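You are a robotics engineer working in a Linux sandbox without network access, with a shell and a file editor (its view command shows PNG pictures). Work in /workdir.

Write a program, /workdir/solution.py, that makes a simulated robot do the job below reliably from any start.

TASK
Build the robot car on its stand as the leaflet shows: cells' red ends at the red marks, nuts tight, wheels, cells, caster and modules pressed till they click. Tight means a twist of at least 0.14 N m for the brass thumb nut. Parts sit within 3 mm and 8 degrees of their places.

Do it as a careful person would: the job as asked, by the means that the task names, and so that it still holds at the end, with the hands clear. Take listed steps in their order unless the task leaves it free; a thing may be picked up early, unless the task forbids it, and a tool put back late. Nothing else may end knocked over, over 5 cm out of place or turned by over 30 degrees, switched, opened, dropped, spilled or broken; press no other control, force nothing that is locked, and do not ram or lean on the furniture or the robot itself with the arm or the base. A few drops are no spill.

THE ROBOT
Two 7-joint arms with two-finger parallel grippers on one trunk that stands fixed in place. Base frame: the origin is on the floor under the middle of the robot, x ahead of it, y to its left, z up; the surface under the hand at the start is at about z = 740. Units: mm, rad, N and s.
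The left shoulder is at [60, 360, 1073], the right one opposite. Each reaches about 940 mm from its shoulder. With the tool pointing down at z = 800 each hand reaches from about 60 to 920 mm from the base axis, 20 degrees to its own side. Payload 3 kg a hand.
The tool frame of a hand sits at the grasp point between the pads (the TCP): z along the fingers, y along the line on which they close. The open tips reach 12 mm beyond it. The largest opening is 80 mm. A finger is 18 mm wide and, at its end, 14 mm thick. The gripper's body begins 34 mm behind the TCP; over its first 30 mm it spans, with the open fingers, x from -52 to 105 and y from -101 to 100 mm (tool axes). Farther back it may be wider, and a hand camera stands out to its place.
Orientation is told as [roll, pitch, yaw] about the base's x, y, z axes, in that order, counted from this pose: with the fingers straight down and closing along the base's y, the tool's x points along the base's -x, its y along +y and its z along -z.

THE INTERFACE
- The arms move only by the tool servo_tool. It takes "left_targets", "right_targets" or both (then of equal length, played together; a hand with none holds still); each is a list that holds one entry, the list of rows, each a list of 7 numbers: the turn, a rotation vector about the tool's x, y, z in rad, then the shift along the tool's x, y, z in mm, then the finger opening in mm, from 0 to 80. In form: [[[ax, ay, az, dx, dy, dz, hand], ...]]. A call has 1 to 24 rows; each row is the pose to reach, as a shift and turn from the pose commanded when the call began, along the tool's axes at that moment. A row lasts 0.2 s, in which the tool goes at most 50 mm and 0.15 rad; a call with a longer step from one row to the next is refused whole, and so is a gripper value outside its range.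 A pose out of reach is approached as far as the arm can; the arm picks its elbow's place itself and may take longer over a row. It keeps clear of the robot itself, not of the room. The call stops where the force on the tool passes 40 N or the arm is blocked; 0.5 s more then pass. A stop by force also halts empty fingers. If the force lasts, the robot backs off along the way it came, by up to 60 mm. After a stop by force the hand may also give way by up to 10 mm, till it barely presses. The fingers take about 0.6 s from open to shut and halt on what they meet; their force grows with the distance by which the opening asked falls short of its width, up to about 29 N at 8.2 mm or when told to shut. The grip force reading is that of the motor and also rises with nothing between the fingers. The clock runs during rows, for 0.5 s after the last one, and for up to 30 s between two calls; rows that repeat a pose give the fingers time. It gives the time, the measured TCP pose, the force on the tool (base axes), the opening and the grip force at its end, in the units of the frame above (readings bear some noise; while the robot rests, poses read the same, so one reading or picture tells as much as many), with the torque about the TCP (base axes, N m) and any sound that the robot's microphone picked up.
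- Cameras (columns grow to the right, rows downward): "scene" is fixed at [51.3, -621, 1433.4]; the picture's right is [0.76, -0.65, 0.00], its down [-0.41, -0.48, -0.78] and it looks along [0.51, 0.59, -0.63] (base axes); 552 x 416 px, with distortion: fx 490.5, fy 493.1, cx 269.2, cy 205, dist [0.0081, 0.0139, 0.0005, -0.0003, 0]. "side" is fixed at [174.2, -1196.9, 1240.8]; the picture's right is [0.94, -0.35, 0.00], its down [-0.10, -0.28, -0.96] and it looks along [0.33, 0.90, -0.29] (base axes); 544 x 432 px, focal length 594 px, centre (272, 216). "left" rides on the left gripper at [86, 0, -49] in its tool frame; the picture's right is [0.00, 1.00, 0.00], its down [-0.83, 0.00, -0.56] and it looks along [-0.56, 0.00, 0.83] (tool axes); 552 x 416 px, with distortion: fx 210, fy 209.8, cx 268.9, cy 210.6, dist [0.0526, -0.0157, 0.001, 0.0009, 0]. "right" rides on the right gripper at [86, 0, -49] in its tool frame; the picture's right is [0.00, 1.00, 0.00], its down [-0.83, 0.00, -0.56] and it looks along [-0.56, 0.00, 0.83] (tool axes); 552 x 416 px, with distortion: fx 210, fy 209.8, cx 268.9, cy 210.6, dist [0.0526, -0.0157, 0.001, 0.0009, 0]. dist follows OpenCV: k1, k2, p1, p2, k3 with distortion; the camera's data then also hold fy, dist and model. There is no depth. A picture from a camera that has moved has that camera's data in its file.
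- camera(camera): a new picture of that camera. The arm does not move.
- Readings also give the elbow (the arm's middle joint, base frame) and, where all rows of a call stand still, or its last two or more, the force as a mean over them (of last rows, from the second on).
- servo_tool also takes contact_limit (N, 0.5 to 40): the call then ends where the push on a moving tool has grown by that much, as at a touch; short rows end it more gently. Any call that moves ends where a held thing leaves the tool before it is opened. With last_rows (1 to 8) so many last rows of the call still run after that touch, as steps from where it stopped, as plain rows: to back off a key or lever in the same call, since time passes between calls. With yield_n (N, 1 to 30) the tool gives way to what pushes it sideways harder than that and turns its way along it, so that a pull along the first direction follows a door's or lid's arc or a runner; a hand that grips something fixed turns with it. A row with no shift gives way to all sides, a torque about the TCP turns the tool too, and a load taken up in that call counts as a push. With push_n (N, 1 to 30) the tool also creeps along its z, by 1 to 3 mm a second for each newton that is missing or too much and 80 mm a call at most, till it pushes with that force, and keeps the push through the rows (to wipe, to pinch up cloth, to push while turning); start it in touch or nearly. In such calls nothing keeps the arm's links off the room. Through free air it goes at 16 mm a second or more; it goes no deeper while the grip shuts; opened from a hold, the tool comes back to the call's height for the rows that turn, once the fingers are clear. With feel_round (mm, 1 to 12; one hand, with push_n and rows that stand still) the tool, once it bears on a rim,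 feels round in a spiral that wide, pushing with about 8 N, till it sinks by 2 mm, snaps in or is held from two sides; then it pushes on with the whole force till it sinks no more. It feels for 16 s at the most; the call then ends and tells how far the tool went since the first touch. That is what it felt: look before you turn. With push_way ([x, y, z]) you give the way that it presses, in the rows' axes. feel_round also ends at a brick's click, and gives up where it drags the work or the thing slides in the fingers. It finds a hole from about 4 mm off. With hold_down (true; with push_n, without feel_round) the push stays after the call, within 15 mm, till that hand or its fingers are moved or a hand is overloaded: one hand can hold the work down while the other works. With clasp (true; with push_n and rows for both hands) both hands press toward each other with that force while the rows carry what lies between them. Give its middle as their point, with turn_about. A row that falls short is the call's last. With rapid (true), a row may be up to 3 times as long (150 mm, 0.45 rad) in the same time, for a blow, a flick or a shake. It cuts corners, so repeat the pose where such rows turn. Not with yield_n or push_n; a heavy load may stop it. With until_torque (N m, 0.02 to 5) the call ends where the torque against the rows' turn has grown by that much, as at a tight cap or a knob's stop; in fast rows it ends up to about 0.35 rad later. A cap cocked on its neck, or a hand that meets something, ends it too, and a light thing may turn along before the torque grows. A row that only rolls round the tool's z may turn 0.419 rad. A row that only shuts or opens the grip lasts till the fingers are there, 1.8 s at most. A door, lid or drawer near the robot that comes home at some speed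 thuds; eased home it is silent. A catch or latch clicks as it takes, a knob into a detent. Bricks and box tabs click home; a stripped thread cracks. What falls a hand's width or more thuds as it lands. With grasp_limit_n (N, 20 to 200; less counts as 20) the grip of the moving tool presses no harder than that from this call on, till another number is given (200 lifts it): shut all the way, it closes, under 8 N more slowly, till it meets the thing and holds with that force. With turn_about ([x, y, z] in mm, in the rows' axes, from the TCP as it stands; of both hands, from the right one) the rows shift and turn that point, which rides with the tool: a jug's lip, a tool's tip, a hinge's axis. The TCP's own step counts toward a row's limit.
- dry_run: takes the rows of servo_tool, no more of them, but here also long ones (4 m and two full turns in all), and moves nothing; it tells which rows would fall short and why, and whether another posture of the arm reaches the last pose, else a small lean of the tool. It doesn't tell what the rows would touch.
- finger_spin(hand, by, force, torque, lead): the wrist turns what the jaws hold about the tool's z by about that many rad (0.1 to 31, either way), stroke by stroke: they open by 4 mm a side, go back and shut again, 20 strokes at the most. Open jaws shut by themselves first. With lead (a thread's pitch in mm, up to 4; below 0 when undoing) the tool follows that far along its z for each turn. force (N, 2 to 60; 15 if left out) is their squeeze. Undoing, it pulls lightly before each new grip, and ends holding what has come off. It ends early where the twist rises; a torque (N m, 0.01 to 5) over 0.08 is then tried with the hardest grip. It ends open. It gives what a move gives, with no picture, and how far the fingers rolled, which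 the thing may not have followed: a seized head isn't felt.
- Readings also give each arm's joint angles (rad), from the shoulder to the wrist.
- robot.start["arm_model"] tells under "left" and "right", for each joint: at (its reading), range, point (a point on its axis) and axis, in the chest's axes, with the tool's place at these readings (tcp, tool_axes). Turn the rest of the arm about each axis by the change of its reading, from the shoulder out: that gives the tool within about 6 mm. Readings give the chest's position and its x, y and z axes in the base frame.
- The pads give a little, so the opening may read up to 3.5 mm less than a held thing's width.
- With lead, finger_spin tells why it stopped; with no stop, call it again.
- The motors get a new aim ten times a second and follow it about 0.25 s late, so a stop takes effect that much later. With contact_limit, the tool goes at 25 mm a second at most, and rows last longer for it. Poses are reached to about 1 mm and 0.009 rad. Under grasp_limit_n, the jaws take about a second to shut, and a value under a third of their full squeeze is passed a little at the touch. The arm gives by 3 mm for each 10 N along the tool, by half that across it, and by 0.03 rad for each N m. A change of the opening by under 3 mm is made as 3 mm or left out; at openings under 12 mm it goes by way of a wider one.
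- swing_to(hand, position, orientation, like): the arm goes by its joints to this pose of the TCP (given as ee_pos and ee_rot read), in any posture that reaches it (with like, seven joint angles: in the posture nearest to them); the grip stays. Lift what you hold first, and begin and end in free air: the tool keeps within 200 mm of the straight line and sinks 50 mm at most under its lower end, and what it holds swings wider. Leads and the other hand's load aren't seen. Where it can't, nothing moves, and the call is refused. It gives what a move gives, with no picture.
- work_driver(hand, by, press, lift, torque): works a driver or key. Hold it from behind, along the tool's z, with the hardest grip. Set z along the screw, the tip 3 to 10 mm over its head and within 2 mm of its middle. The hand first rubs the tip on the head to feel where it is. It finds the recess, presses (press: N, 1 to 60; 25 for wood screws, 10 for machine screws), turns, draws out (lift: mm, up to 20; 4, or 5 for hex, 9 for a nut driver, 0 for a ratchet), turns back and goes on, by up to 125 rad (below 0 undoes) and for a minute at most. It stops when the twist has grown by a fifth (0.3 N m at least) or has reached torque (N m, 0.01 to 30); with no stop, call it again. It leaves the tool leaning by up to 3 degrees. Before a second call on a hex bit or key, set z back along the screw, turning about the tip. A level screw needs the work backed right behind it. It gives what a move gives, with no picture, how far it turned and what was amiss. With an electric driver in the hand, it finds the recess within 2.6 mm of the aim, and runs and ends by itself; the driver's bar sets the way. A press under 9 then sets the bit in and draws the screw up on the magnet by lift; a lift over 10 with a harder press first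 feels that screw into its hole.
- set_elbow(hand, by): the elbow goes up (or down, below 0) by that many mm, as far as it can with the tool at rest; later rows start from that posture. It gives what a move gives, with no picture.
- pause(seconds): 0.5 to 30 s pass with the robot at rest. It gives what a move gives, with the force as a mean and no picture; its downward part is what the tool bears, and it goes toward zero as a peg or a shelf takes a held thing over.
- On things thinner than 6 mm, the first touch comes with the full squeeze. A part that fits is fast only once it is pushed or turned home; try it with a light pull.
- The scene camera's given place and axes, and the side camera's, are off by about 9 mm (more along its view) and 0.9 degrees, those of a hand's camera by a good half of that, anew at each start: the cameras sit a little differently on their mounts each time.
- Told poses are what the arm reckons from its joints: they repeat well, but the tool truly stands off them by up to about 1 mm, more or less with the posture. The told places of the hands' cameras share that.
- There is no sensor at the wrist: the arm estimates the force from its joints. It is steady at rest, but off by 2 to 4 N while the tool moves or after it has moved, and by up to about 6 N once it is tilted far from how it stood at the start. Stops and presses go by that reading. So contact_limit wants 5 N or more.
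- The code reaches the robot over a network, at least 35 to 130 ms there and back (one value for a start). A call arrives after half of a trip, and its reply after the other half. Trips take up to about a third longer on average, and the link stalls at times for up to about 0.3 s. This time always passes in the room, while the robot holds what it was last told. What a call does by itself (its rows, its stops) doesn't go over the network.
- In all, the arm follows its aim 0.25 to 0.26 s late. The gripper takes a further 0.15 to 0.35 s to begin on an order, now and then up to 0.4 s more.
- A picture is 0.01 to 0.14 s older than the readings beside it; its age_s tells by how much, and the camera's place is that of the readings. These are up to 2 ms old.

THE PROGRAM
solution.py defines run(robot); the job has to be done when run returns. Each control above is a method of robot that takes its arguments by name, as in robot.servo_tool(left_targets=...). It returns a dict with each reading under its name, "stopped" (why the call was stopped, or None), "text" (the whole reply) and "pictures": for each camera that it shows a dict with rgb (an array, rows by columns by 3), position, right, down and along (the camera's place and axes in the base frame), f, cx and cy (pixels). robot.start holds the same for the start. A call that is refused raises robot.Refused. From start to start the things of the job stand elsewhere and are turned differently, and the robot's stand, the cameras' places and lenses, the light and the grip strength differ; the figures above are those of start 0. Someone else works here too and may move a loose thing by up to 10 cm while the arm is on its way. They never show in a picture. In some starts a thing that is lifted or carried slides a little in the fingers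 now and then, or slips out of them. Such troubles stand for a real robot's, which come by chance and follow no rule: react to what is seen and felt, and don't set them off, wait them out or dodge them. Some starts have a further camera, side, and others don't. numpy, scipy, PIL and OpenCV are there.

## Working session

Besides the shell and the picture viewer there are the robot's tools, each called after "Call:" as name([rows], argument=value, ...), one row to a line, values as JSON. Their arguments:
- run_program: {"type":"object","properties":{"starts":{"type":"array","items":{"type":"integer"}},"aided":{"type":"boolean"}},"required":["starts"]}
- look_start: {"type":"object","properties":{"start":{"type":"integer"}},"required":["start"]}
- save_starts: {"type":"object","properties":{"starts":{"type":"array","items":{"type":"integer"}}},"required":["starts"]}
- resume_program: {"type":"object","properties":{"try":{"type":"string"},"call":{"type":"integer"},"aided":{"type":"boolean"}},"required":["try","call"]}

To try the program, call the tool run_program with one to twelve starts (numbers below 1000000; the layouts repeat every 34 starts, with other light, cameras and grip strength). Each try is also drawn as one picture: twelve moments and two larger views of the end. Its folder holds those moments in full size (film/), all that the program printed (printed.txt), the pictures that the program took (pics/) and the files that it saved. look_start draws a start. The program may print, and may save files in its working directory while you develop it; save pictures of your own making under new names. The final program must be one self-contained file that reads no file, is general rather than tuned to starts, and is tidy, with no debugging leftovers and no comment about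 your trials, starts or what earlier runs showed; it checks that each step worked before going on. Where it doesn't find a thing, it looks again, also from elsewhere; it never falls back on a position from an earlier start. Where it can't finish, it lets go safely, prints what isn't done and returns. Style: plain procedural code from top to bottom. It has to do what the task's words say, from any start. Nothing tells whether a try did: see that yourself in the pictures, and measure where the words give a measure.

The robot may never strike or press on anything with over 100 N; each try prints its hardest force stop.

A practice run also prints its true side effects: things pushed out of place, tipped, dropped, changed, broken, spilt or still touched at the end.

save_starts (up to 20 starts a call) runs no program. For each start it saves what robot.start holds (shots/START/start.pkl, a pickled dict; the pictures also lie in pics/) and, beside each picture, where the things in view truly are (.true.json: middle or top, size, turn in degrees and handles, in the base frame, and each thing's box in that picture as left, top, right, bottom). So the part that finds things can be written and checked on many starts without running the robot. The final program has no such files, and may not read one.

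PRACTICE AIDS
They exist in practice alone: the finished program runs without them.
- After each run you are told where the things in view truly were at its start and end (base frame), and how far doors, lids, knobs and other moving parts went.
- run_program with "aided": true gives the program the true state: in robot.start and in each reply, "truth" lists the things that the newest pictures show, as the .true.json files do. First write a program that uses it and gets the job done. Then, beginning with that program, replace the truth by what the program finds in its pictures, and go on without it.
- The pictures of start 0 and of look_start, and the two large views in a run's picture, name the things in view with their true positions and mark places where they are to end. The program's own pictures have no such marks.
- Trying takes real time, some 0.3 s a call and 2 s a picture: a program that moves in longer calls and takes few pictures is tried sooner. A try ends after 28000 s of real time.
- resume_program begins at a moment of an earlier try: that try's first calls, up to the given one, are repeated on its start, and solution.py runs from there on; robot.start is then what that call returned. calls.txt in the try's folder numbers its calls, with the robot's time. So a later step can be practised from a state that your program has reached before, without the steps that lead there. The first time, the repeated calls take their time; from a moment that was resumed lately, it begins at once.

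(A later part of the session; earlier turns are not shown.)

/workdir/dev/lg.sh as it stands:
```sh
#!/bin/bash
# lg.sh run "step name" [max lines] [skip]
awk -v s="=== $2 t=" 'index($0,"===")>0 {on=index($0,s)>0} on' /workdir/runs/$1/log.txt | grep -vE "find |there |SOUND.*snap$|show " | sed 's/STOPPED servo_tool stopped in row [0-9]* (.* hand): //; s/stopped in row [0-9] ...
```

```bash
cd /workdir; cat src/c_render.py src/d_find.py
```

```text
# ---------------------------------------------------------------- drawing models into pictures

SUBPIXELS = np.array([(-0.375, -0.125), (0.125, -0.375), (0.375, 0.125), (-0.125, 0.375)])
LENSES = {}


def lens_of(picture):
    """The lens matrix, its distortion and the rays through four spots of each pixel."""
    matrix = np.array([[picture["f"], 0, picture["cx"]], [0, picture.get("fy", picture["f"]), picture["cy"]], [0, 0, 1.0]])
    dist = np.array(picture.get("dist", np.zeros(5)), float)
    key = matrix.tobytes() + dist.tobytes()
    if key not in LENSES:
        rows, columns = picture["rgb"].shape[:2]
        spots = np.mgrid[:rows, :columns][::-1].transpose(1, 2, 0)[None] + SUBPIXELS[:, None, None]
        flat = cv2.undistortPoints(spots.reshape(-1, 1, 2), matrix, dist).reshape(4, rows, columns, 2)
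        rays = np.stack([flat[..., 0], flat[..., 1], np.ones(flat.shape[:3])]).astype(np.float32)
        LENSES[key] = {"matrix": matrix, "dist": dist, "rays": rays, "size": np.array([columns, rows])}
    return LENSES[key]


def project(lens, points):
    """Pixels of points given in the camera's axes."""
    points = np.atleast_2d(points)
    flat = np.clip(points[:, :2] / np.maximum(points[:, 2:], 1.0), -1.6, 1.6)
    square = np.minimum((flat ** 2).sum(1, keepdims=True), 2.6)
    k1, k2, p1, p2 = lens["dist"][:4]
    bent = flat * (1 + k1 * square + k2 * square ** 2 + 2 * flat @ [[p2], [p1]]) + square * [p2, p1]
    return bent * lens["matrix"].diagonal()[:2] + lens["matrix"][:2, 2]


def window_of(lens, points, margin):
    """The part of the picture that holds these points: left, top, right, bottom."""
    pixels = project(lens, points)
    low = np.clip(pixels.min(0) - margin, 0, lens["size"])
    high = np.clip(pixels.max(0) + margin + 1, 0, lens["size"])
    return np.r_[low, high].astype(int)


def crop(image, window):
    return image[window[1]:window[3], window[0]:window[2]]


def corners_of(model):
    return np.concatenate([body["corners"] for body in model])


def middle_of(model):
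    corners = corners_of(model)
    return (corners.min(0) + corners.max(0)) / 2


def draw(lens, items, window, spots=4):
    """Ray-casts items (model, pose in the camera's axes). Gives each spot's face and nearness, and the faces."""
    rays = lens["rays"][:, :spots, window[1]:window[3], window[0]:window[2]]
    near = np.zeros(rays.shape[1:], np.float32)
    label = np.zeros(rays.shape[1:], np.int32)
    owners, colours = [-1], [(1, 1, 1)]
    for index, (model, pose) in enumerate(items):
        for body in model:
            faces = len(owners) + body["faces"]
            owners += [index] * (body["faces"][-1] + 1)
            colours += [body["colour"]] * (body["faces"][-1] + 1)
            corners = carry(pose, body["corners"])
            bounds = window_of(lens, corners, 2 + 0.01 * (window[2] - window[0])) - np.tile(window[:2], 2)
            x0, y0, x1, y1 = np.clip(bounds, 0, np.tile(window[2:] - window[:2], 2))
            if x1 <= x0 or y1 <= y0 or corners[:, 2].max() < 5:
                continue
            turned = body["normals"] @ pose[:3, :3].T
            reach = body["reach"] + turned @ pose[:3, 3] + 1e-6
            front = reach < 0
            if not front.any():
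                continue
            slopes = (turned / reach[:, None]).astype(np.float32)
            part = rays[:, :, y0:y1, x0:x1].reshape(3, -1)
            entries = slopes[front] @ part
            entry = entries.min(0)
            hit = np.flatnonzero(entry > np.maximum((slopes[~front] @ part).max(0), near[:, y0:y1, x0:x1].ravel()))
            where = np.unravel_index(hit, (spots, y1 - y0, x1 - x0))
            near[:, y0:y1, x0:x1][where] = entry[hit]
            label[:, y0:y1, x0:x1][where] = faces[front][entries[:, hit].argmin(0)]
    return {"label": label, "near": near, "owners": np.array(owners), "colours": np.array(colours, np.float32), "rays": rays}


def ramp(values, start, end):
    return np.clip((values - start) / (end - start), 0, 1)


def blur(image, sigma):
    return cv2.GaussianBlur(image, (0, 0), sigma, borderType=cv2.BORDER_REPLICATE)


def paint(seen, drawing, sigma):
    """The drawing with each face in the colours that the picture has there."""
    label = drawing["label"]
    count = len(drawing["owners"])
    top, bottom = label.max(0).astype(np.float32), label.min(0).astype(np.float32)
    kernel = np.ones((3, 3), np.uint8)
    weight = np.where(cv2.dilate(top, kernel) == cv2.erode(bottom, kernel), 1, np.where(top == bottom, 0.15, 0.02))
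    weighted = np.dstack([seen * weight[..., None], weight]).astype(np.float32)
    sums = np.stack([np.bincount(label.ravel(), np.tile(weighted[..., k].ravel(), len(label)), count) for k in range(4)], 1)
    sums /= len(label)
    kinds = np.unique(np.c_[drawing["owners"], drawing["colours"]], axis=0, return_inverse=True)[1].ravel()
    pooled = np.stack([np.bincount(kinds, sums[:, k]) for k in range(4)], 1)[kinds]
    pooled += 0.5 * np.c_[drawing["colours"] * np.median(seen, (0, 1)), np.ones(count)]
    means = (sums[:, :3] + 1.5 * pooled[:, :3] / pooled[:, 3:]) / (sums[:, 3:] + 1.5)
    painted = np.zeros_like(seen)
    shares = np.bincount(label.ravel(), minlength=count)
    large = shares > 60 * len(label)
    for plane in label:
        painted += np.where(large[:, None], 0, means).astype(np.float32)[plane] / len(label)
    for face in np.flatnonzero(large):
        cover = (label == face).mean(0, dtype=np.float32)
        x, y, w, h = cv2.boundingRect((cover > 0).astype(np.uint8))
        cover = cover[y:y + h, x:x + w, None]
        span = 2 * int(1.3 * sigma) + 1
        local = cv2.blur(cv2.blur(weighted[y:y + h, x:x + w] * cover, (span, span)), (span, span))
        painted[y:y + h, x:x + w] += cover * (local[..., :3] + 0.01 * means[face]) / (local[..., 3:] + 0.01)
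    return painted


def slopes_of(image):
    return [cv2.Sobel(image, -1, dx, 1 - dx, scale=0.125) for dx in (1, 0)]


def edge_terms(view, items, sigma, ground):
    """Compares the first item with the picture along its edges; the other items may hide it.

    Edges near the ground count little, for they run in shadow.
    Gives the normal equations of a small move in the camera's axes and of the model's growth along its own,
    and the sums of agreeing and of all edges.
    """
    lens = view["lens"]
    window = window_of(lens, carry(items[0][1], corners_of(items[0][0])), 6 + 4 * sigma)
    if min(window[2:] - window[:2]) < 8:
        return np.zeros((9, 9)), np.zeros(9), 0.0, 0.0
    seen = crop(view["rgb"], window)
    drawing = draw(lens, items, window, 4 if sigma < 1.5 else 1)
    painted = blur(paint(seen, drawing, 3 + 2 * sigma), 0.75)
    seen_band, model_band = (blur(image, sigma) - blur(image, 2 * sigma + 1) for image in (seen, painted))
    slopes, seen_slopes = slopes_of(model_band), slopes_of(seen_band)
    model_power, seen_power, common = (blur((a[0] * b[0] + a[1] * b[1]) @ np.ones(3, np.float32), 1.5 + sigma)
                                       for a, b in ((slopes, slopes), (seen_slopes, seen_slopes), (slopes, seen_slopes)))
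    floor = (1.6 / sigma) ** 2
    agreement = common / np.sqrt((model_power + 0.1 * floor) * (seen_power + 0.1 * floor))
    weight = np.clip(0.4 + 0.6 * agreement, 0.15, 1) ** 2 / (0.5 * (model_power + seen_power) + floor)

    kernel = np.ones((2 * int(1.5 + sigma) + 1,) * 2, np.uint8)
    faces, near = drawing["label"][0], drawing["near"][0]
    own = cv2.dilate(np.where(drawing["owners"][faces] == 0, near, 0), kernel)
    edges = cv2.morphologyEx(faces.astype(np.float32), cv2.MORPH_GRADIENT, kernel) > 0
    at = np.nonzero(edges & crop(view["open"], window) & (own > 0) & (own >= cv2.dilate(near, kernel)))
    x, y, w = drawing["rays"][0, 0][at], drawing["rays"][1, 0][at], own[at]
    flow_x = lens["matrix"][0, 0] * np.stack([w, 0 * w, -x * w, -x * y, 1 + x * x, -y], 1)
    flow_y = lens["matrix"][1, 1] * np.stack([0 * w, w, -y * w, -1 - y * y, x * y, x], 1)
    rows = -(slopes[0][at][:, :, None] * flow_x[:, None] + slopes[1][at][:, :, None] * flow_y[:, None])
    model, pose = items[0]
    points = np.stack([x / w, y / w, 1 / w], 1)
    outward = (carry(inverse(pose), points) - middle_of(model)) * 2 / np.ptp(corners_of(model), axis=0)
    rows = np.concatenate([rows, rows[..., :3] @ pose[:3, :3] * outward[:, None]], 2)
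    lit = 0.1 + 0.9 * ramp(carry(view["camera"], points)[:, 2] - ground, 1, 3)
    scaled = (rows * (weight[at] * lit)[:, None, None]).reshape(-1, 9)
    shown = lit * model_power[at] / (model_power[at] + floor)
    return (scaled.T @ rows.reshape(-1, 9), scaled.T @ (seen_band - model_band)[at].ravel(),
            float((shown * agreement[at]).sum()), float(shown.sum()))


def items_in(view, model, pose, others):
    to_camera = inverse(view["camera"])
    return [(m, to_camera @ p) for m, p in [(model, pose), *others]] + view["hand"]


def fit(model, pose, views, slack, sigmas, others=(), axes=np.eye(3), prior=None, ground=-np.inf):
    """Moves a model till its edges lie on the pictures'. Gives its pose and how well they agree (0 to 1).

    slack tells how far it is likely to be off the prior pose: along the axes in mm, then about them in degrees.
    """
    prior = pose if prior is None else prior
    middle = middle_of(model)
    firmness = 1 / np.r_[slack[:3], np.radians(slack[3:]), [0.25] * 3] ** 2
    for sigma in sigmas:
        pivot = frame(carry(pose, middle), axes)
        off = np.r_[(pivot[:3, 3] - carry(prior, middle)) @ axes, turn_of(pose @ inverse(prior)) @ axes, 0, 0, 0]
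        matrix, vector, agreeing, shown = np.diag(firmness), -firmness * off, 0.0, 0.0
        for view in views:
            terms = edge_terms(view, items_in(view, model, pose, others), sigma, ground)
            change = block_diag(adjoint(inverse(view["camera"]) @ pivot), np.eye(3))
            matrix += 0.1 * change.T @ terms[0] @ change
            vector += 0.13 * change.T @ terms[1]
            agreeing, shown = agreeing + terms[2], shown + terms[3]
        step = np.linalg.solve(matrix, vector)
        pose = pivot @ frame(step[:3], step[3:6]) @ inverse(pivot) @ pose
    return pose, agreeing / (shown + 10)


# ---------------------------------------------------------------- the hand cameras

DESIGN_MOUNT = frame((86, 0, -49), np.array([[0, -0.8268, -0.5625], [1, 0, 0], [0, -0.5625, 0.8268]]))


def view_of(picture, tool, mount, opening):
    """A picture with its camera's pose and the fingers that stand in it."""
    lens = lens_of(picture)
    rgb = picture["rgb"].astype(np.float32)
    free = np.ones(rgb.shape[:2], bool)
    free[int(project(lens, carry(inverse(mount), (18, 0, -37)))[0, 1]):] = False
    return {"lens": lens, "rgb": rgb, "camera": tool @ mount, "open": free, "hand": [(finger_models(round(opening, 1)), inverse(mount))]}


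def pad_spots(dark):
    """The middles of the two largest dark patches, left one first."""
    dark = cv2.morphologyEx(dark.astype(np.uint8), cv2.MORPH_OPEN, np.ones((7, 7), np.uint8))
    _, _, stats, middles = cv2.connectedComponentsWithStats(dark)
    return np.array(sorted(middles[1 + np.argsort(-stats[1:, 4])[:2]].tolist()))


def mount_from(pictures, opening):
    """Where the camera truly sits on the hand, from the open fingers in several pictures."""
    lens, fingers = lens_of(pictures[0]), finger_models(opening)
    window = np.array([90, 235, 450, 375])
    grey = crop(np.max([picture["rgb"].mean(2) for picture in pictures], 0), window)
    seen = pad_spots(grey < (2 * np.percentile(grey, 1.5) + np.median(grey)) / 3)
    pose = inverse(DESIGN_MOUNT)
    for _ in range(3 if len(seen) == 2 else 0):
        drawing = draw(lens, [(fingers, pose)], window, 1)
        drawn = pad_spots(drawing["colours"][drawing["label"][0], 0] < 0.5)
        scale = length(drawn[1] - drawn[0]) / length(seen[1] - seen[0])
        spots = [(spots.mean(0) + window[:2] - lens["matrix"][:2, 2]) / lens["matrix"][0, 0] for spots in (seen, drawn)]
        pose = frame(pose[2, 3] * np.r_[spots[0] * scale - spots[1], scale - 1]) @ pose
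    views = [dict(view_of(picture, pose, inverse(pose), opening), hand=[]) for picture in pictures]
    pose, agreement = fit(fingers, pose, views, (6, 6, 6, 0.5, 0.5, 0.5), (2.5, 2, 1.6, 1.3, 1, 1))
    return inverse(pose), agreement


# ---------------------------------------------------------------- finding things in a picture

def likeness(view, colour):
    """How much each pixel looks like a colour, from 0 to 1."""
    if "hsv" not in view:
        rgb = view["rgb"] + 1
        small = cv2.resize(rgb, None, fx=0.125, fy=0.125, interpolation=cv2.INTER_AREA)
        steep = cv2.resize(np.tensordot(view["camera"][2, :3], view["lens"]["rays"][:, 0], 1), small.shape[1::-1])
        warmth = small[..., 0] / small[..., 2]
        table = np.median(small[(steep <= np.percentile(steep, 60)) & (warmth >= min(1, np.percentile(warmth, 30)))], 0)
        tint = small / table / (small / table).mean(2, keepdims=True)
        plain = (np.abs(tint - 1).max(2, keepdims=True) < 0.045).astype(np.float32)
        local = (blur(small * plain, 5) + 0.01 * table) / (blur(plain, 5)[..., None] + 0.01)
        view["hsv"] = cv2.cvtColor(rgb / cv2.resize(local, rgb.shape[1::-1]), cv2.COLOR_RGB2HSV).transpose(2, 0, 1)
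    if colour not in view:
        hue, saturation, value = view["hsv"]
        own = cv2.cvtColor(np.float32([[colour]]), cv2.COLOR_RGB2HSV)[0, 0, 0]
        apart = np.abs((hue - own + 180) % 360 - 180)
        if colour == BLACK:
            view[colour] = ramp(value, 0.7, 0.45) * ramp(saturation, 0.55, 0.35)
        elif colour == GREY:
            view[colour] = ramp(saturation, 0.4, 0.25)
        elif colour in (WHITE, SILVER):
            view[colour] = ramp(apart, 60, 30) * ramp(saturation, 0.03, 0.08) * ramp(saturation, 0.35, 0.22) * ramp(value, 0.45, 0.7)
        else:
            width = 6 if 10 < own < 60 else 11
            view[colour] = ramp(apart, 2 * width, width * 0.7) * ramp(saturation, 0.18, 0.42) * ramp(value, 0.15, 0.3)
    return view[colour]


def grain_of(image, floor):
    """The direction of the edges in an image, as doubled angles that fade where an edge is faint."""
    across, down = slopes_of(blur(image, 1.0))
    xx, yy, xy = ((a * b) @ np.ones(image.shape[2], np.float32) for a, b in ((across, across), (down, down), (across, down)))
    return np.dstack([xx - yy, 2 * xy]) / (xx + yy + floor ** 2)[..., None]


def grain_in(view):
    if "grain" not in view:
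        view["grain"] = blur(grain_of(np.log(view["rgb"] + 25), 0.03), 0.7)
    return view["grain"]


def on_plane(view, pixel, height):
    """Where the ray through a pixel meets a level plane."""
    flat = cv2.undistortPoints(np.float32([[pixel]]), view["lens"]["matrix"], view["lens"]["dist"])[0, 0]
    ray = view["camera"][:3, :3] @ np.r_[flat, 1]
    return view["camera"][:3, 3] + ray * (height - view["camera"][2, 3]) / min(ray[2], -0.01)


def clear_of(view, things):
    """The pixels that neither the hand nor these things (model, pose) cover."""
    free = view["open"].copy()
    for model, pose in view["hand"] + [(model, inverse(view["camera"]) @ pose) for model, pose in things]:
        key = (id(model), pose.tobytes())
        if key not in view:
            window = window_of(view["lens"], carry(pose, corners_of(model)), 10)
            taken = draw(view["lens"], [(model, pose)], window, 1)["label"][0] > 0
            view[key] = window, taken.size and cv2.dilate(taken.astype(np.uint8), np.ones((5, 5), np.uint8)) == 0
        crop(free, view[key][0])[:] &= view[key][1] != 0
    return free


def match(view, free, kind, pose, reach):
    """Slides a model's outline and colours over the free pixels. Gives the best score and the pose there."""
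    lens, model = view["lens"], MODELS[kind]
    in_camera = inverse(view["camera"]) @ pose
    window = window_of(lens, carry(in_camera, corners_of(model)), 4)
    if min(window[2:] - window[:2]) < 10:
        return 0.0, pose
    drawing = draw(lens, [(model, in_camera)], window, 1)
    label = drawing["label"][0]
    body = (label > 0).astype(np.float32)
    shades = drawing["colours"] * np.random.default_rng(0).uniform(0.85, 1.15, (len(drawing["colours"]), 1))
    grain = grain_of(np.dstack([np.log(shades[label]), body]).astype(np.float32), 0.15)
    ring = cv2.dilate(body, np.ones((9, 9), np.uint8)) - cv2.dilate(body, np.ones((3, 3), np.uint8))
    wide = np.clip(window + [-reach, -reach, reach, reach], 0, np.tile(lens["size"], 2))
    mask = crop(free, wide).astype(np.float32)
    scores = cv2.matchTemplate(crop(grain_in(view), wide) * mask[..., None], grain, cv2.TM_CCORR) / (np.linalg.norm(grain, axis=2).sum() + 10)
    for colour in {part["colour"] for part in model}:
        area = (drawing["colours"] == np.float32(colour)).all(1)[label].astype(np.float32)
        weights = area * (0.35 / (body.sum() + 10) + 0.06 / (area.sum() + 20))
        if colour == KINDS[kind][0]:
            weights -= 0.35 * ring / (ring.sum() + 10)
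        scores += cv2.matchTemplate(crop(likeness(view, colour), wide) * mask, weights, cv2.TM_CCORR)
    _, score, _, spot = cv2.minMaxLoc(scores)
    middle = carry(pose, middle_of(model))
    pixel = project(lens, carry(in_camera, middle_of(model)))[0] + spot + wide[:2] - window[:2]
    return score, frame(on_plane(view, pixel, middle[2]) - middle) @ pose


def resting(kind, rest, place, yaw, floor):
    """The pose of a part that rests on a floor with its middle over a place."""
    pose = spin(Z, yaw) @ rest
    middle = carry(pose, middle_of(MODELS[kind]))
    return shift(place[0] - middle[0], place[1] - middle[1], floor - carry(pose, SKINS[kind])[:, 2].min()) @ pose


def radius_of(kind):
    return np.linalg.norm(SKINS[kind] - middle_of(MODELS[kind]), axis=1).max()


def spots_of(views, frees, feature, kind, allowed):
    """Places on the table where the views agree on a patch of some feature, of a kind's size. The clearest come first."""
    size = np.sqrt(np.prod(np.sort(np.ptp(SKINS[kind], axis=0))[1:]))
    maps, places = [], []
    for view, free in zip(views, frees):
        height = view["camera"][2, 3] - TABLE
        sigma = 0.125 * size * view["lens"]["matrix"][0, 0] / height
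        small = cv2.resize((feature(view) * free).astype(np.float32), None, fx=0.5, fy=0.5, interpolation=cv2.INTER_AREA)
        maps.append(blur(small, sigma) - blur(small, 2 * sigma))
        peaks = np.argwhere((maps[-1] == cv2.dilate(maps[-1], np.ones((2 * int(sigma) + 3,) * 2, np.uint8))) & (maps[-1] > 0.03))
        spots = [on_plane(view, 2.0 * peak[::-1] + 0.5, TABLE + 0.1 * size + 8) for peak in peaks]
        places += [spot for spot in spots if length(spot - view["camera"][:3, 3]) < 2.4 * height and allowed(spot)]
    support, weights = np.zeros(len(places)), np.full(len(places), 1e-9)
    for view, free, strength in zip(views, frees, maps if places else ()):
        points = carry(inverse(view["camera"]), places)
        pixels = project(view["lens"], points).astype(int)
        columns, rows = np.clip(pixels, 0, view["lens"]["size"] - 2).T
        weight = (pixels == np.c_[columns, rows]).all(1) * free[rows, columns] / (points ** 2).sum(1) ** 1.5
        support, weights = support + weight * strength[rows // 2, columns // 2], weights + weight
    return [places[k] for k in np.argsort(-support / weights)]


def places_of(views, frees, kind, allowed):
    """Where a part may lie: first where its own colour shows, then where there are any sharp edges."""
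    places, apart = [], 0.5 * radius_of(kind) + 4
    for feature in (lambda view: likeness(view, KINDS[kind][0]), lambda view: np.linalg.norm(grain_in(view), axis=2)):
        most = len(places) + 7
        for place in spots_of(views, frees, feature, kind, allowed):
            if len(places) < most and all(length(place - other) > apart for other in places):
                places.append(place)
                yield place


def guesses_at(view, free, kind, place, floor, expected):
    """The ways in which a part may lie near a place, the likeliest first: (score, oddness, pose)."""
    radius = radius_of(kind)
    reach = int((0.35 * radius + 7) * view["lens"]["matrix"][0, 0] / length(view["camera"][:3, 3] - place)) + 4
    guesses = []
    for rest, period, oddness in KINDS[kind][1]:
        oddness *= expected is None or tilt_between(kind, rest, expected) > 20
        for yaw in np.linspace(0, period, int(np.ceil(period / min(20, 400 / radius))), endpoint=False):
            score, pose = match(view, free, kind, resting(kind, rest, place, yaw, floor), reach)
            guesses.append((score - oddness, oddness, pose))
    return sorted(guesses, key=lambda guess: -guess[0])


def showing(view, free, kind, pose):
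    """How well a view would show a part: the share of it on free pixels, and its size there in pixels a mm."""
    points = carry(inverse(view["camera"]) @ pose, SKINS[kind][::7])
    pixels = project(view["lens"], points).round().astype(int)
    inside = ((pixels >= 3) & (pixels < view["lens"]["size"] - 3)).all(1) & (points[:, 2] > 10)
    return free[pixels[inside, 1], pixels[inside, 0]].sum() / len(points), view["lens"]["matrix"][0, 0] / length(points.mean(0))


def judge(kind, pose, views, frees):
    """Fits a guess to the first view and tries it on the others. Gives how well it agrees with them, and its pose."""
    lean = 8 if kind in ASKEW else 2
    pose, agreement = fit(MODELS[kind], pose, views[:1], (20, 20, 0.5, lean, lean, 30), (2.5, 2, 1.5, 1.2, 1))
    fits = [(pose, agreement)] + [fit(MODELS[kind], pose, [view], (3, 3, 3, 2, 2, 2), (2, 1.5, 1)) for view in views[1:]]
    return np.mean([agreement + match(view, free, kind, seen, 1)[0] for (seen, agreement), view, free in zip(fits, views, frees)]) / 2, pose


def best_views(kind, pose, views, frees):
    """Up to three views that show a part well, the best one first, and their free pixels."""
    shown = [showing(view, free, kind, pose) for view, free in zip(views, frees)]
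    order = sorted(range(len(views)), key=lambda k: -shown[k][0] ** 2 * shown[k][1])
    chosen = [k for k in order[:3] if k == order[0] or shown[k][0] > 0.6 and shown[k][1] > 0.6 * shown[order[0]][1]]
    return [views[k] for k in chosen], [frees[k] for k in chosen]


def search(kind, views, frees, allowed, floor_at, expected=None):
    """Looks for a thing of a kind, first as it is expected, then at all allowed places.

    Gives how well the best find agrees with the views, and its pose.
    """
    best, places = (0.0, None, []), places_of(views, frees, kind, allowed)
    if expected is not None:
        chosen, free = best_views(kind, expected, views, frees)
        quality, pose = judge(kind, match(chosen[0], free[0], kind, expected, 12)[1], chosen, free)
        best, places = (quality + 0.02, pose, chosen), itertools.chain([carry(expected, middle_of(MODELS[kind]))], places)
    for place in () if kind in UNMISTAKABLE and best[0] > 0.6 else places:
        floor = floor_at(kind, place)
        chosen, free = best_views(kind, resting(kind, KINDS[kind][1][0][0], place, 0, floor), views, frees)
        guesses, tried = guesses_at(chosen[0], free[0], kind, place, floor, expected), []
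        for score, oddness, pose in guesses:
            if score > max(0.35, 0.8 * guesses[0][0], 0.6 * best[0]) and len(tried) < 4 and all(angle_between(kind, pose, other) > 35 for other in tried):
                tried.append(pose)
                quality, pose = judge(kind, pose, chosen, free)
                best = max(best, (quality - oddness, pose, chosen), key=lambda find: find[0])
        if best[0] > 0.8:
            break
    quality, pose, chosen = best
    if len(chosen) > 1:
        pose = fit(MODELS[kind], pose, chosen, (8, 8, 3, 6, 6, 10) if kind in ASKEW else (8, 8, 1, 2, 2, 10), (2.5, 2, 1.5, 1.2, 1))[0]
    return quality, pose


def line_strength(views, frees, pose, start, end):
    """How clearly the views show an edge along a line."""
    total = 0.0
    for view, free in zip(views, frees):
        pixels = project(view["lens"], carry(inverse(view["camera"]) @ pose, np.linspace(start, end, 80)))
        way = np.gradient(pixels[:, 0] + 1j * pixels[:, 1])
        columns, rows = np.clip(pixels.round().astype(int), 0, view["lens"]["size"] - 1).T
        grain = grain_in(view)[rows, columns] @ [1, 1j]
        total -= np.mean((grain * np.exp(-2j * np.angle(way))).real * free[rows, columns] * (np.abs(pixels[:, 0] - columns) < 1))
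    return total


def find_leaflet(views, frees, car):
    """The leaflet leans behind the car: finds the line of its foot, then its two sides."""
    feet = np.array([[shift(car[0, 3] + x, car[1, 3], TABLE) @ spin(Z, yaw) for x in range(110, 200, 2)] for yaw in range(-6, 7)])
    strengths = np.array([[line_strength(views, frees, foot, (0, -200, 0), (0, 200, 0)) for foot in row] for row in feet])
    best = strengths.max(1).argmax()
    first = np.argmax(strengths[best] > 0.7 * strengths.max())
    foot = feet[best, first + strengths[best, first:first + 3].argmax()]
    edges = [((0, -212, 0), (0, 212, 0), 4), ((0, 212, 0), (60, 212, 104), 1), ((0, -212, 0), (60, -212, 104), 1)]
    return max((foot @ shift(y=y) for y in range(-150, 151, 2)),
               key=lambda pose: sum(weight * line_strength(views, frees, pose, start, end) for start, end, weight in edges))
```

```bash
cd /workdir; dev/lg.sh 020_start38 "right lamp" 70; echo; dev/lg.sh 020_start38 "left lamp" 50
```

```text
862 === right lamp t=1525 cpu=129 real=2375
862 PLAN set right  lean 32>-52 w 17.3 cost 7 (607.1 -474.0 746.0) (417.7 -73.9 740.4)
872 found 0.68 [-2.9 -0.2 -0.5 | 0 -1.5 -0.1]
874 hover 0.66 [-0.2 0.2 0.1 | 0.1 0.2 0.2]
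876 down False [0 -0.4 -0.9 | 0 -0.2 -0.2] (-2.3 -1.8 0.7)
877 shut 15.50 17.30 [0.1 0 -1.2 | 0.1 -0.2 -0.1] (-0.8 -1.6 2.6)
879 first 0.69 [-1.7 0.8 0.5 | 0.4 -2.8 0.0]
886 load 0.73 px 1.81 [0.7 0 0.4 | 0.5 3.9 -0.4] tight 0.73 [0 0.7 0.1 | 0.7 0.3 -0.3]
888 set True (0.2 0.3 1.6) (-0.2 -2.3 0.3)
892 rests [1.2 1.2 0 | 0 0 3.8]
892 PLAN fit right  lean -0>0 w 11.9 cost 5 (419.1 -73.5 740.0) (577.4 -89.7 794.4)
899 found 0.70 [-0.4 0.2 -0.3 | 0.1 0.1 0.6]
901 hover 0.71 [0 0.2 0.1 | 0.2 0 0]
903 down False [0 -0.5 0.5 | -0.1 -0.1 0.3] (1.0 -0.8 -0.5)
904 shut 11.30 11.90 [-0.1 -0.5 0.5 | -0.1 -0.1 0.3] (1.0 -0.9 -0.5)
906 first 0.76 [-0.8 0.1 0.3 | 0 4.1 0]
913 load 0.89 px 0.39 [-0.6 -0.1 0.4 | 0 -1.4 -0.1] tight 0.85 [0 0 -0.2 | 0 1.6 -0.2]
913 base 0.67 [0.5 0.5 0.4 | 0.2 0 0.6] (677.5 -70.8 790.8)
915 load 0.67 px 1.10 [-2.1 0.3 1.4 | 0.3 -3.0 -0.2] tight 0.60 [0 0.1 -0.2 | 0 2.2 -0.1]
915 base 0.67 [-0.2 0.2 -1.3 | -0.8 0.4 0.0] (677.2 -70.6 789.5)
917 aim [0 0.3 0.3 | -0.3 -0.1 -0.1] (1.3 -1.8 0.2)
918 in True (-0.3 -0.1 2.1) (0.5 0 -0.8)
919   press 5 None (-0.1 0 2.0) (-1.8 -1.4 6.2) 11.30
920   press 9 None (-0.1 0 2.0) (-2.6 -1.7 8.4) 11.30
921   press 13 None (-0.1 0 2.0) (-3.4 -1.1 14.1) 11.30
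922   press 17 None (0.1 0.1 1.7) (-3.0 -2.6 18.1) 11.30
923   press 21 None (0.7 0.1 1.5) (-3.1 -1.9 21.3) 11.30
924   press 25 None (0.8 0.2 1.3) (-2.7 -3.5 24.9) 11.30
925   press 30 None (1.1 0.1 0.6) (-0.4 -2.6 29.6) 11.30
926   eased (-0.6 -0.3 0.9) (7.2 2.0 0.1)
929 load 0.67 px 2.54 [-0.7 -0.2 -0.6 | 0.2 -4.3 -0.3] tight 0.68 [-0.8 -0.5 -1.1 | 0.2 -3.9 -0.5]
929 base 0.63 [-0.5 -0.6 2.1 | 0.3 -1.0 -0.1] (676.8 -71.1 791.6)
932 aim [0.1 -0.4 0 | 0.2 0.2 -0.1] (0.1 -0.5 -0.7)
933 in True (0.1 0.1 4.3) (-0.3 -1.1 -0.7)
934 feel it sank and bears again, or is held from two sides (-0.1 2.9 2.2) (0.4 -2.4 -0.3)
935   press 5 None (0.2 2.9 2.2) (-1.4 -3.3 4.8) 11.30
936   press 9 None (0.2 2.9 2.1) (-2.8 -4.1 8.9) 11.30
937   press 13 None (0.2 2.9 2.1) (-2.5 -5.8 12.8) 11.30
938   press 17 None (0.3 2.9 2.1) (-4.0 -6.8 17.0) 11.30
939   press 21 None (0.7 2.8 1.6) (-4.9 -7.6 20.7) 11.30
940   press 25 None (1.6 2.7 0.5) (-1.3 -7.1 23.8) 11.30
941   press 30 None (2.2 2.9 -1.5) (3.4 -7.5 28.7) 11.30
942   eased (1.1 2.8 -1.4) (10.5 -1.3 0.7)
945 load 0.74 px 9.25 [-4.2 -0.2 -1.6 | 0 -15.7 -0.1] tight 0.74 [-4.1 -0.3 -1.7 | -0.3 -14.0 -0.3]
945 base 0.54 [0 0.4 0.3 | 1.2 0.5 0.0] (676.8 -70.7 791.9)
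948 aim [0.8 -0.4 -0.3 | 0 0.1 -0.1] (-1.0 -1.6 -1.7)
949 in False (0 -0.3 1.5) (0 -0.2 2.9)
950   press 5 None (0 -0.3 1.5) (-1.6 -1.3 5.3) 11.30
951   press 9 None (0 -0.2 1.4) (-1.3 -2.7 9.1) 11.30
952   press 13 None (0.1 -0.1 1.4) (1.0 -0.9 9.3) 11.30
953   press 17 None (0.2 0 1.3) (-1.6 -2.2 16.3) 11.30
954   press 21 None (0.3 0.2 1.2) (-1.2 -1.3 19.6) 11.30
955   press 25 None (0.5 0.5 1.2) (-3.0 -2.8 25.9) 11.30
956   press 30 None (0.4 0.6 1.0) (-4.7 -0.9 29.6) 11.30
957   eased (-1.6 -1.9 1.1) (-0.4 -0.8 -0.2)
958 SETBACK it would not go in
963 set False (0.2 0.5 -0.5) (0 -1.4 0.2)
967 rests [2.2 -0.8 -0.1 | -0.3 -14.2 2.5]
967 PLAN fit right  lean 0>1 w 11.9 cost 5 (414.1 -72.9 740.0) (577.4 -90.1 795.4)
974 found 0.75 [-0.4 -0.4 -0.4 | 0.5 0 1.1]
976 hover 0.76 [0.1 0.1 0.3 | 0.1 -0.1 -0.5]
978 down False [-0.3 -0.2 -0.2 | 0 0.1 0.3] (-0.2 -0.5 1.2)
979 shut 11.30 11.90 [-0.3 -0.2 -0.2 | 0 0.1 0.3] (-0.3 -0.5 1.2)
981 first 0.79 [-0.6 0.1 0.2 | 0.1 2.8 -0.1]
988 load 0.89 px 0.29 [-0.5 0 0.3 | 0.1 -1.0 -0.2] tight 0.86 [0 0 -0.1 | 0.1 1.2 -0.3]
988 base 0.79 [0.7 1.5 -1.2 | -0.8 -0.3 0.0] (677.5 -69.2 790.7)
990 load 0.70 px 0.63 [-1.2 -0.1 1.0 | 0.1 0.4 -0.2] tight 0.67 [0 -0.1 -0.1 | 0.1 1.1 -0.2]
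990 base 0.72 [0 -0.1 -0.4 | -0.1 0.3 0.0] (677.5 -69.2 790.3)
993 aim [-0.4 -0.6 -0.7 | -0.1 0.1 0.3] (0 -0.6 -0.7)
994 in True (-0.3 0.1 2.6) (0.1 -1.4 -0.6)

792 === left lamp t=1426 cpu=122 real=2218
792 PLAN set right  lean 32>-52 w 17.3 cost 7 (799.2 -316.2 746.0) (413.2 -72.7 740.4)
802 found 0.82 [1.3 -0.8 1.8 | -0.1 2.8 0.1]
804 hover 0.82 [0 0 0 | 0 -0.3 0.1]
806 down False [0 0.2 -0.5 | 0.2 0 -0.3] (-0.3 -1.1 -0.9)
807 shut 16.80 17.30 [0 0.1 -0.5 | 0.2 0 -0.3] (-0.1 -1.8 -1.2)
809 first 0.79 [-0.3 -0.1 0.4 | -0.7 2.3 0.7]
816 load 0.81 px 0.21 [0.4 0 -0.2 | 0 0.3 0.1] tight 0.80 [0 0 -0.1 | -0.4 0.6 0.4]
818 set False (-0.1 0.2 0.5) (1.5 -3.5 1.4)
822 rests [1.4 -0.7 0 | 0 0 -2.9]
822 PLAN fit right  lean -0>0 w 11.9 cost 5 (411.6 -72.2 740.0) (577.0 -50.7 794.5)
829 found 0.86 [0.3 -0.4 -0.3 | 0.2 -0.1 0.7]
831 hover 0.87 [0 0 0 | 0 -0.1 -0.1]
833 down False [0.1 0 0.8 | 0 -0.1 0.2] (0.5 -1.1 -0.1)
834 shut 11.30 11.90 [0 0 0.8 | 0 0 -0.3] (0.2 -0.9 -0.2)
836 first 0.84 [-0.7 0 0.1 | -0.2 0.2 -0.1]
843 load 0.88 px 0.53 [-0.6 0 0.4 | 0.3 2.3 -0.2] tight 0.84 [0 0 -0.2 | 0.2 1.5 -0.2]
843 base 0.71 [0.4 1.3 -0.6 | 0.3 -0.2 -0.2] (676.4 -70.5 789.8)
845 load 0.63 px 1.34 [-1.1 0.4 0.9 | 0.1 3.8 0] tight 0.67 [0 0.2 -0.3 | 0.3 0.4 -0.1]
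845 base 0.64 [0.1 -0.3 -1.6 | 0.1 0.9 -0.1] (676.5 -70.8 788.2)
848 aim [0.3 0.5 0 | 0 0.4 -0.2] (-0.4 -0.3 0.0)
849 in False (0.2 -0.3 1.6) (-2.5 -1.3 4.2)
850   press 5 None (0.3 -0.1 1.6) (-3.3 -2.0 5.9) 11.30
851   press 9 None (0.3 0.2 1.4) (-5.1 -2.9 10.2) 11.30
852   press 13 None (0.1 0.8 1.3) (-4.8 -1.9 13.7) 11.30
853   press 17 None (-0.2 0.1 0.4) (-4.9 0.3 16.3) 11.30
854   eased (-0.3 -0.9 0.6) (-1.3 2.5 2.6)
862 base 0.68 [0.4 -0.5 2.2 | -0.1 -0.8 0.2] (676.9 -71.4 790.4)
862 check 0.88 [-1.3 0.4 -1.3 | 1.1 0.3 0.2]
862 RESULT left lamp fast True clicks 1 home True
```

```bash
cd /workdir; awk 'index($0,"===")>0 {on=index($0,"lamp t=")>0} on' runs/020_start38/log.txt | grep -E "show|===" | head -24 | tr '\n' ' '; cat dev/sv.py; grep -il lamp runs/020_start38/*.txt runs/020_start38/*.json 2>/dev/null | head; ls runs/020_start38 | grep -v "show\|world" 
```

```text
792 === left lamp t=1426 cpu=122 real=2218 804 show 100 809 show 101 816 show 102 822 show 103 831 show 104 836 show 105 845 show 106 845 show 107 862 show 108 862 === right lamp t=1525 cpu=129 real=2375 874 show 109 879 show 110 886 show 111 892 show 112 901 show 113 906 show 114 915 show 115 915 show 116 929 show 117 929 show 118 945 show 119 945 show 120 967 show 121 # sv.py folder n[:views] ... [-z zoom] [-m margin] [-raw]
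from d0 import *
def unslim(v):
    M,dist=v['lens'];lens=lens_of({'f':M[0,0],'fy':M[1,1],'cx':M[0,2],'cy':M[1,2],'dist':dist,'rgb':v['rgb']})
    hand=[(MODELS[k] if k else finger_models(round(v['opening'],1)),p) for k,p in v['hand']]
    free=np.ones(v['rgb'].shape[:2],bool);free[int(project(lens,carry(v['hand'][0][1],(18,0,-37)))[0,1]):]=False
    return {'lens':lens,'rgb':v['rgb'].astype(np.float32),'camera':v['camera'],'hand':hand,'open':free,'opening':v['opening']}
def shown(folder,n):
    d=pickle.load(open(f'/workdir/runs/{folder}/show{int(n):03d}.pk','rb'))
    return [unslim(v) for v in d['views']],d['items'],d['name']
if __name__=='__main__':
    a=sys.argv[2:];z=3;m=14;raw=False;ims=[]
    if '-z' in a: i=a.index('-z');z=int(a[i+1]);del a[i:i+2]
    if '-m' in a: i=a.index('-m');m=int(a[i+1]);del a[i:i+2]
    if '-raw' in a: a.remove('-raw');raw=True
    for x in a:
        folder=sys.argv[1]
        if '/' in x: folder,x=x.split('/')
        n,_,sel=x.partition(':');vs,items,name=shown(folder,n)
        for k,v in enumerate(vs):
            if sel and str(k) not in sel: continue
            ims.append(overlay(v,[(MODELS[kk],p) for kk,p in items],z,m,text=f'{n}:{k} {name}',lines=not raw))
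    tile(ims,'s',1500)
runs/020_start38/log.txt
runs/020_start38/printed.txt
calls.txt
film
film.png
log.txt
pics
printed.txt
solution.py
texts.txt
```

```bash
cd /workdir/dev; export OMP_NUM_THREADS=1 OPENBLAS_NUM_THREADS=1; python sv.py 020_start38 100:2 104:2 105 107 109:2 113:2 114 116 -z 5 -m 12 -raw
```

```text
(no output)
```

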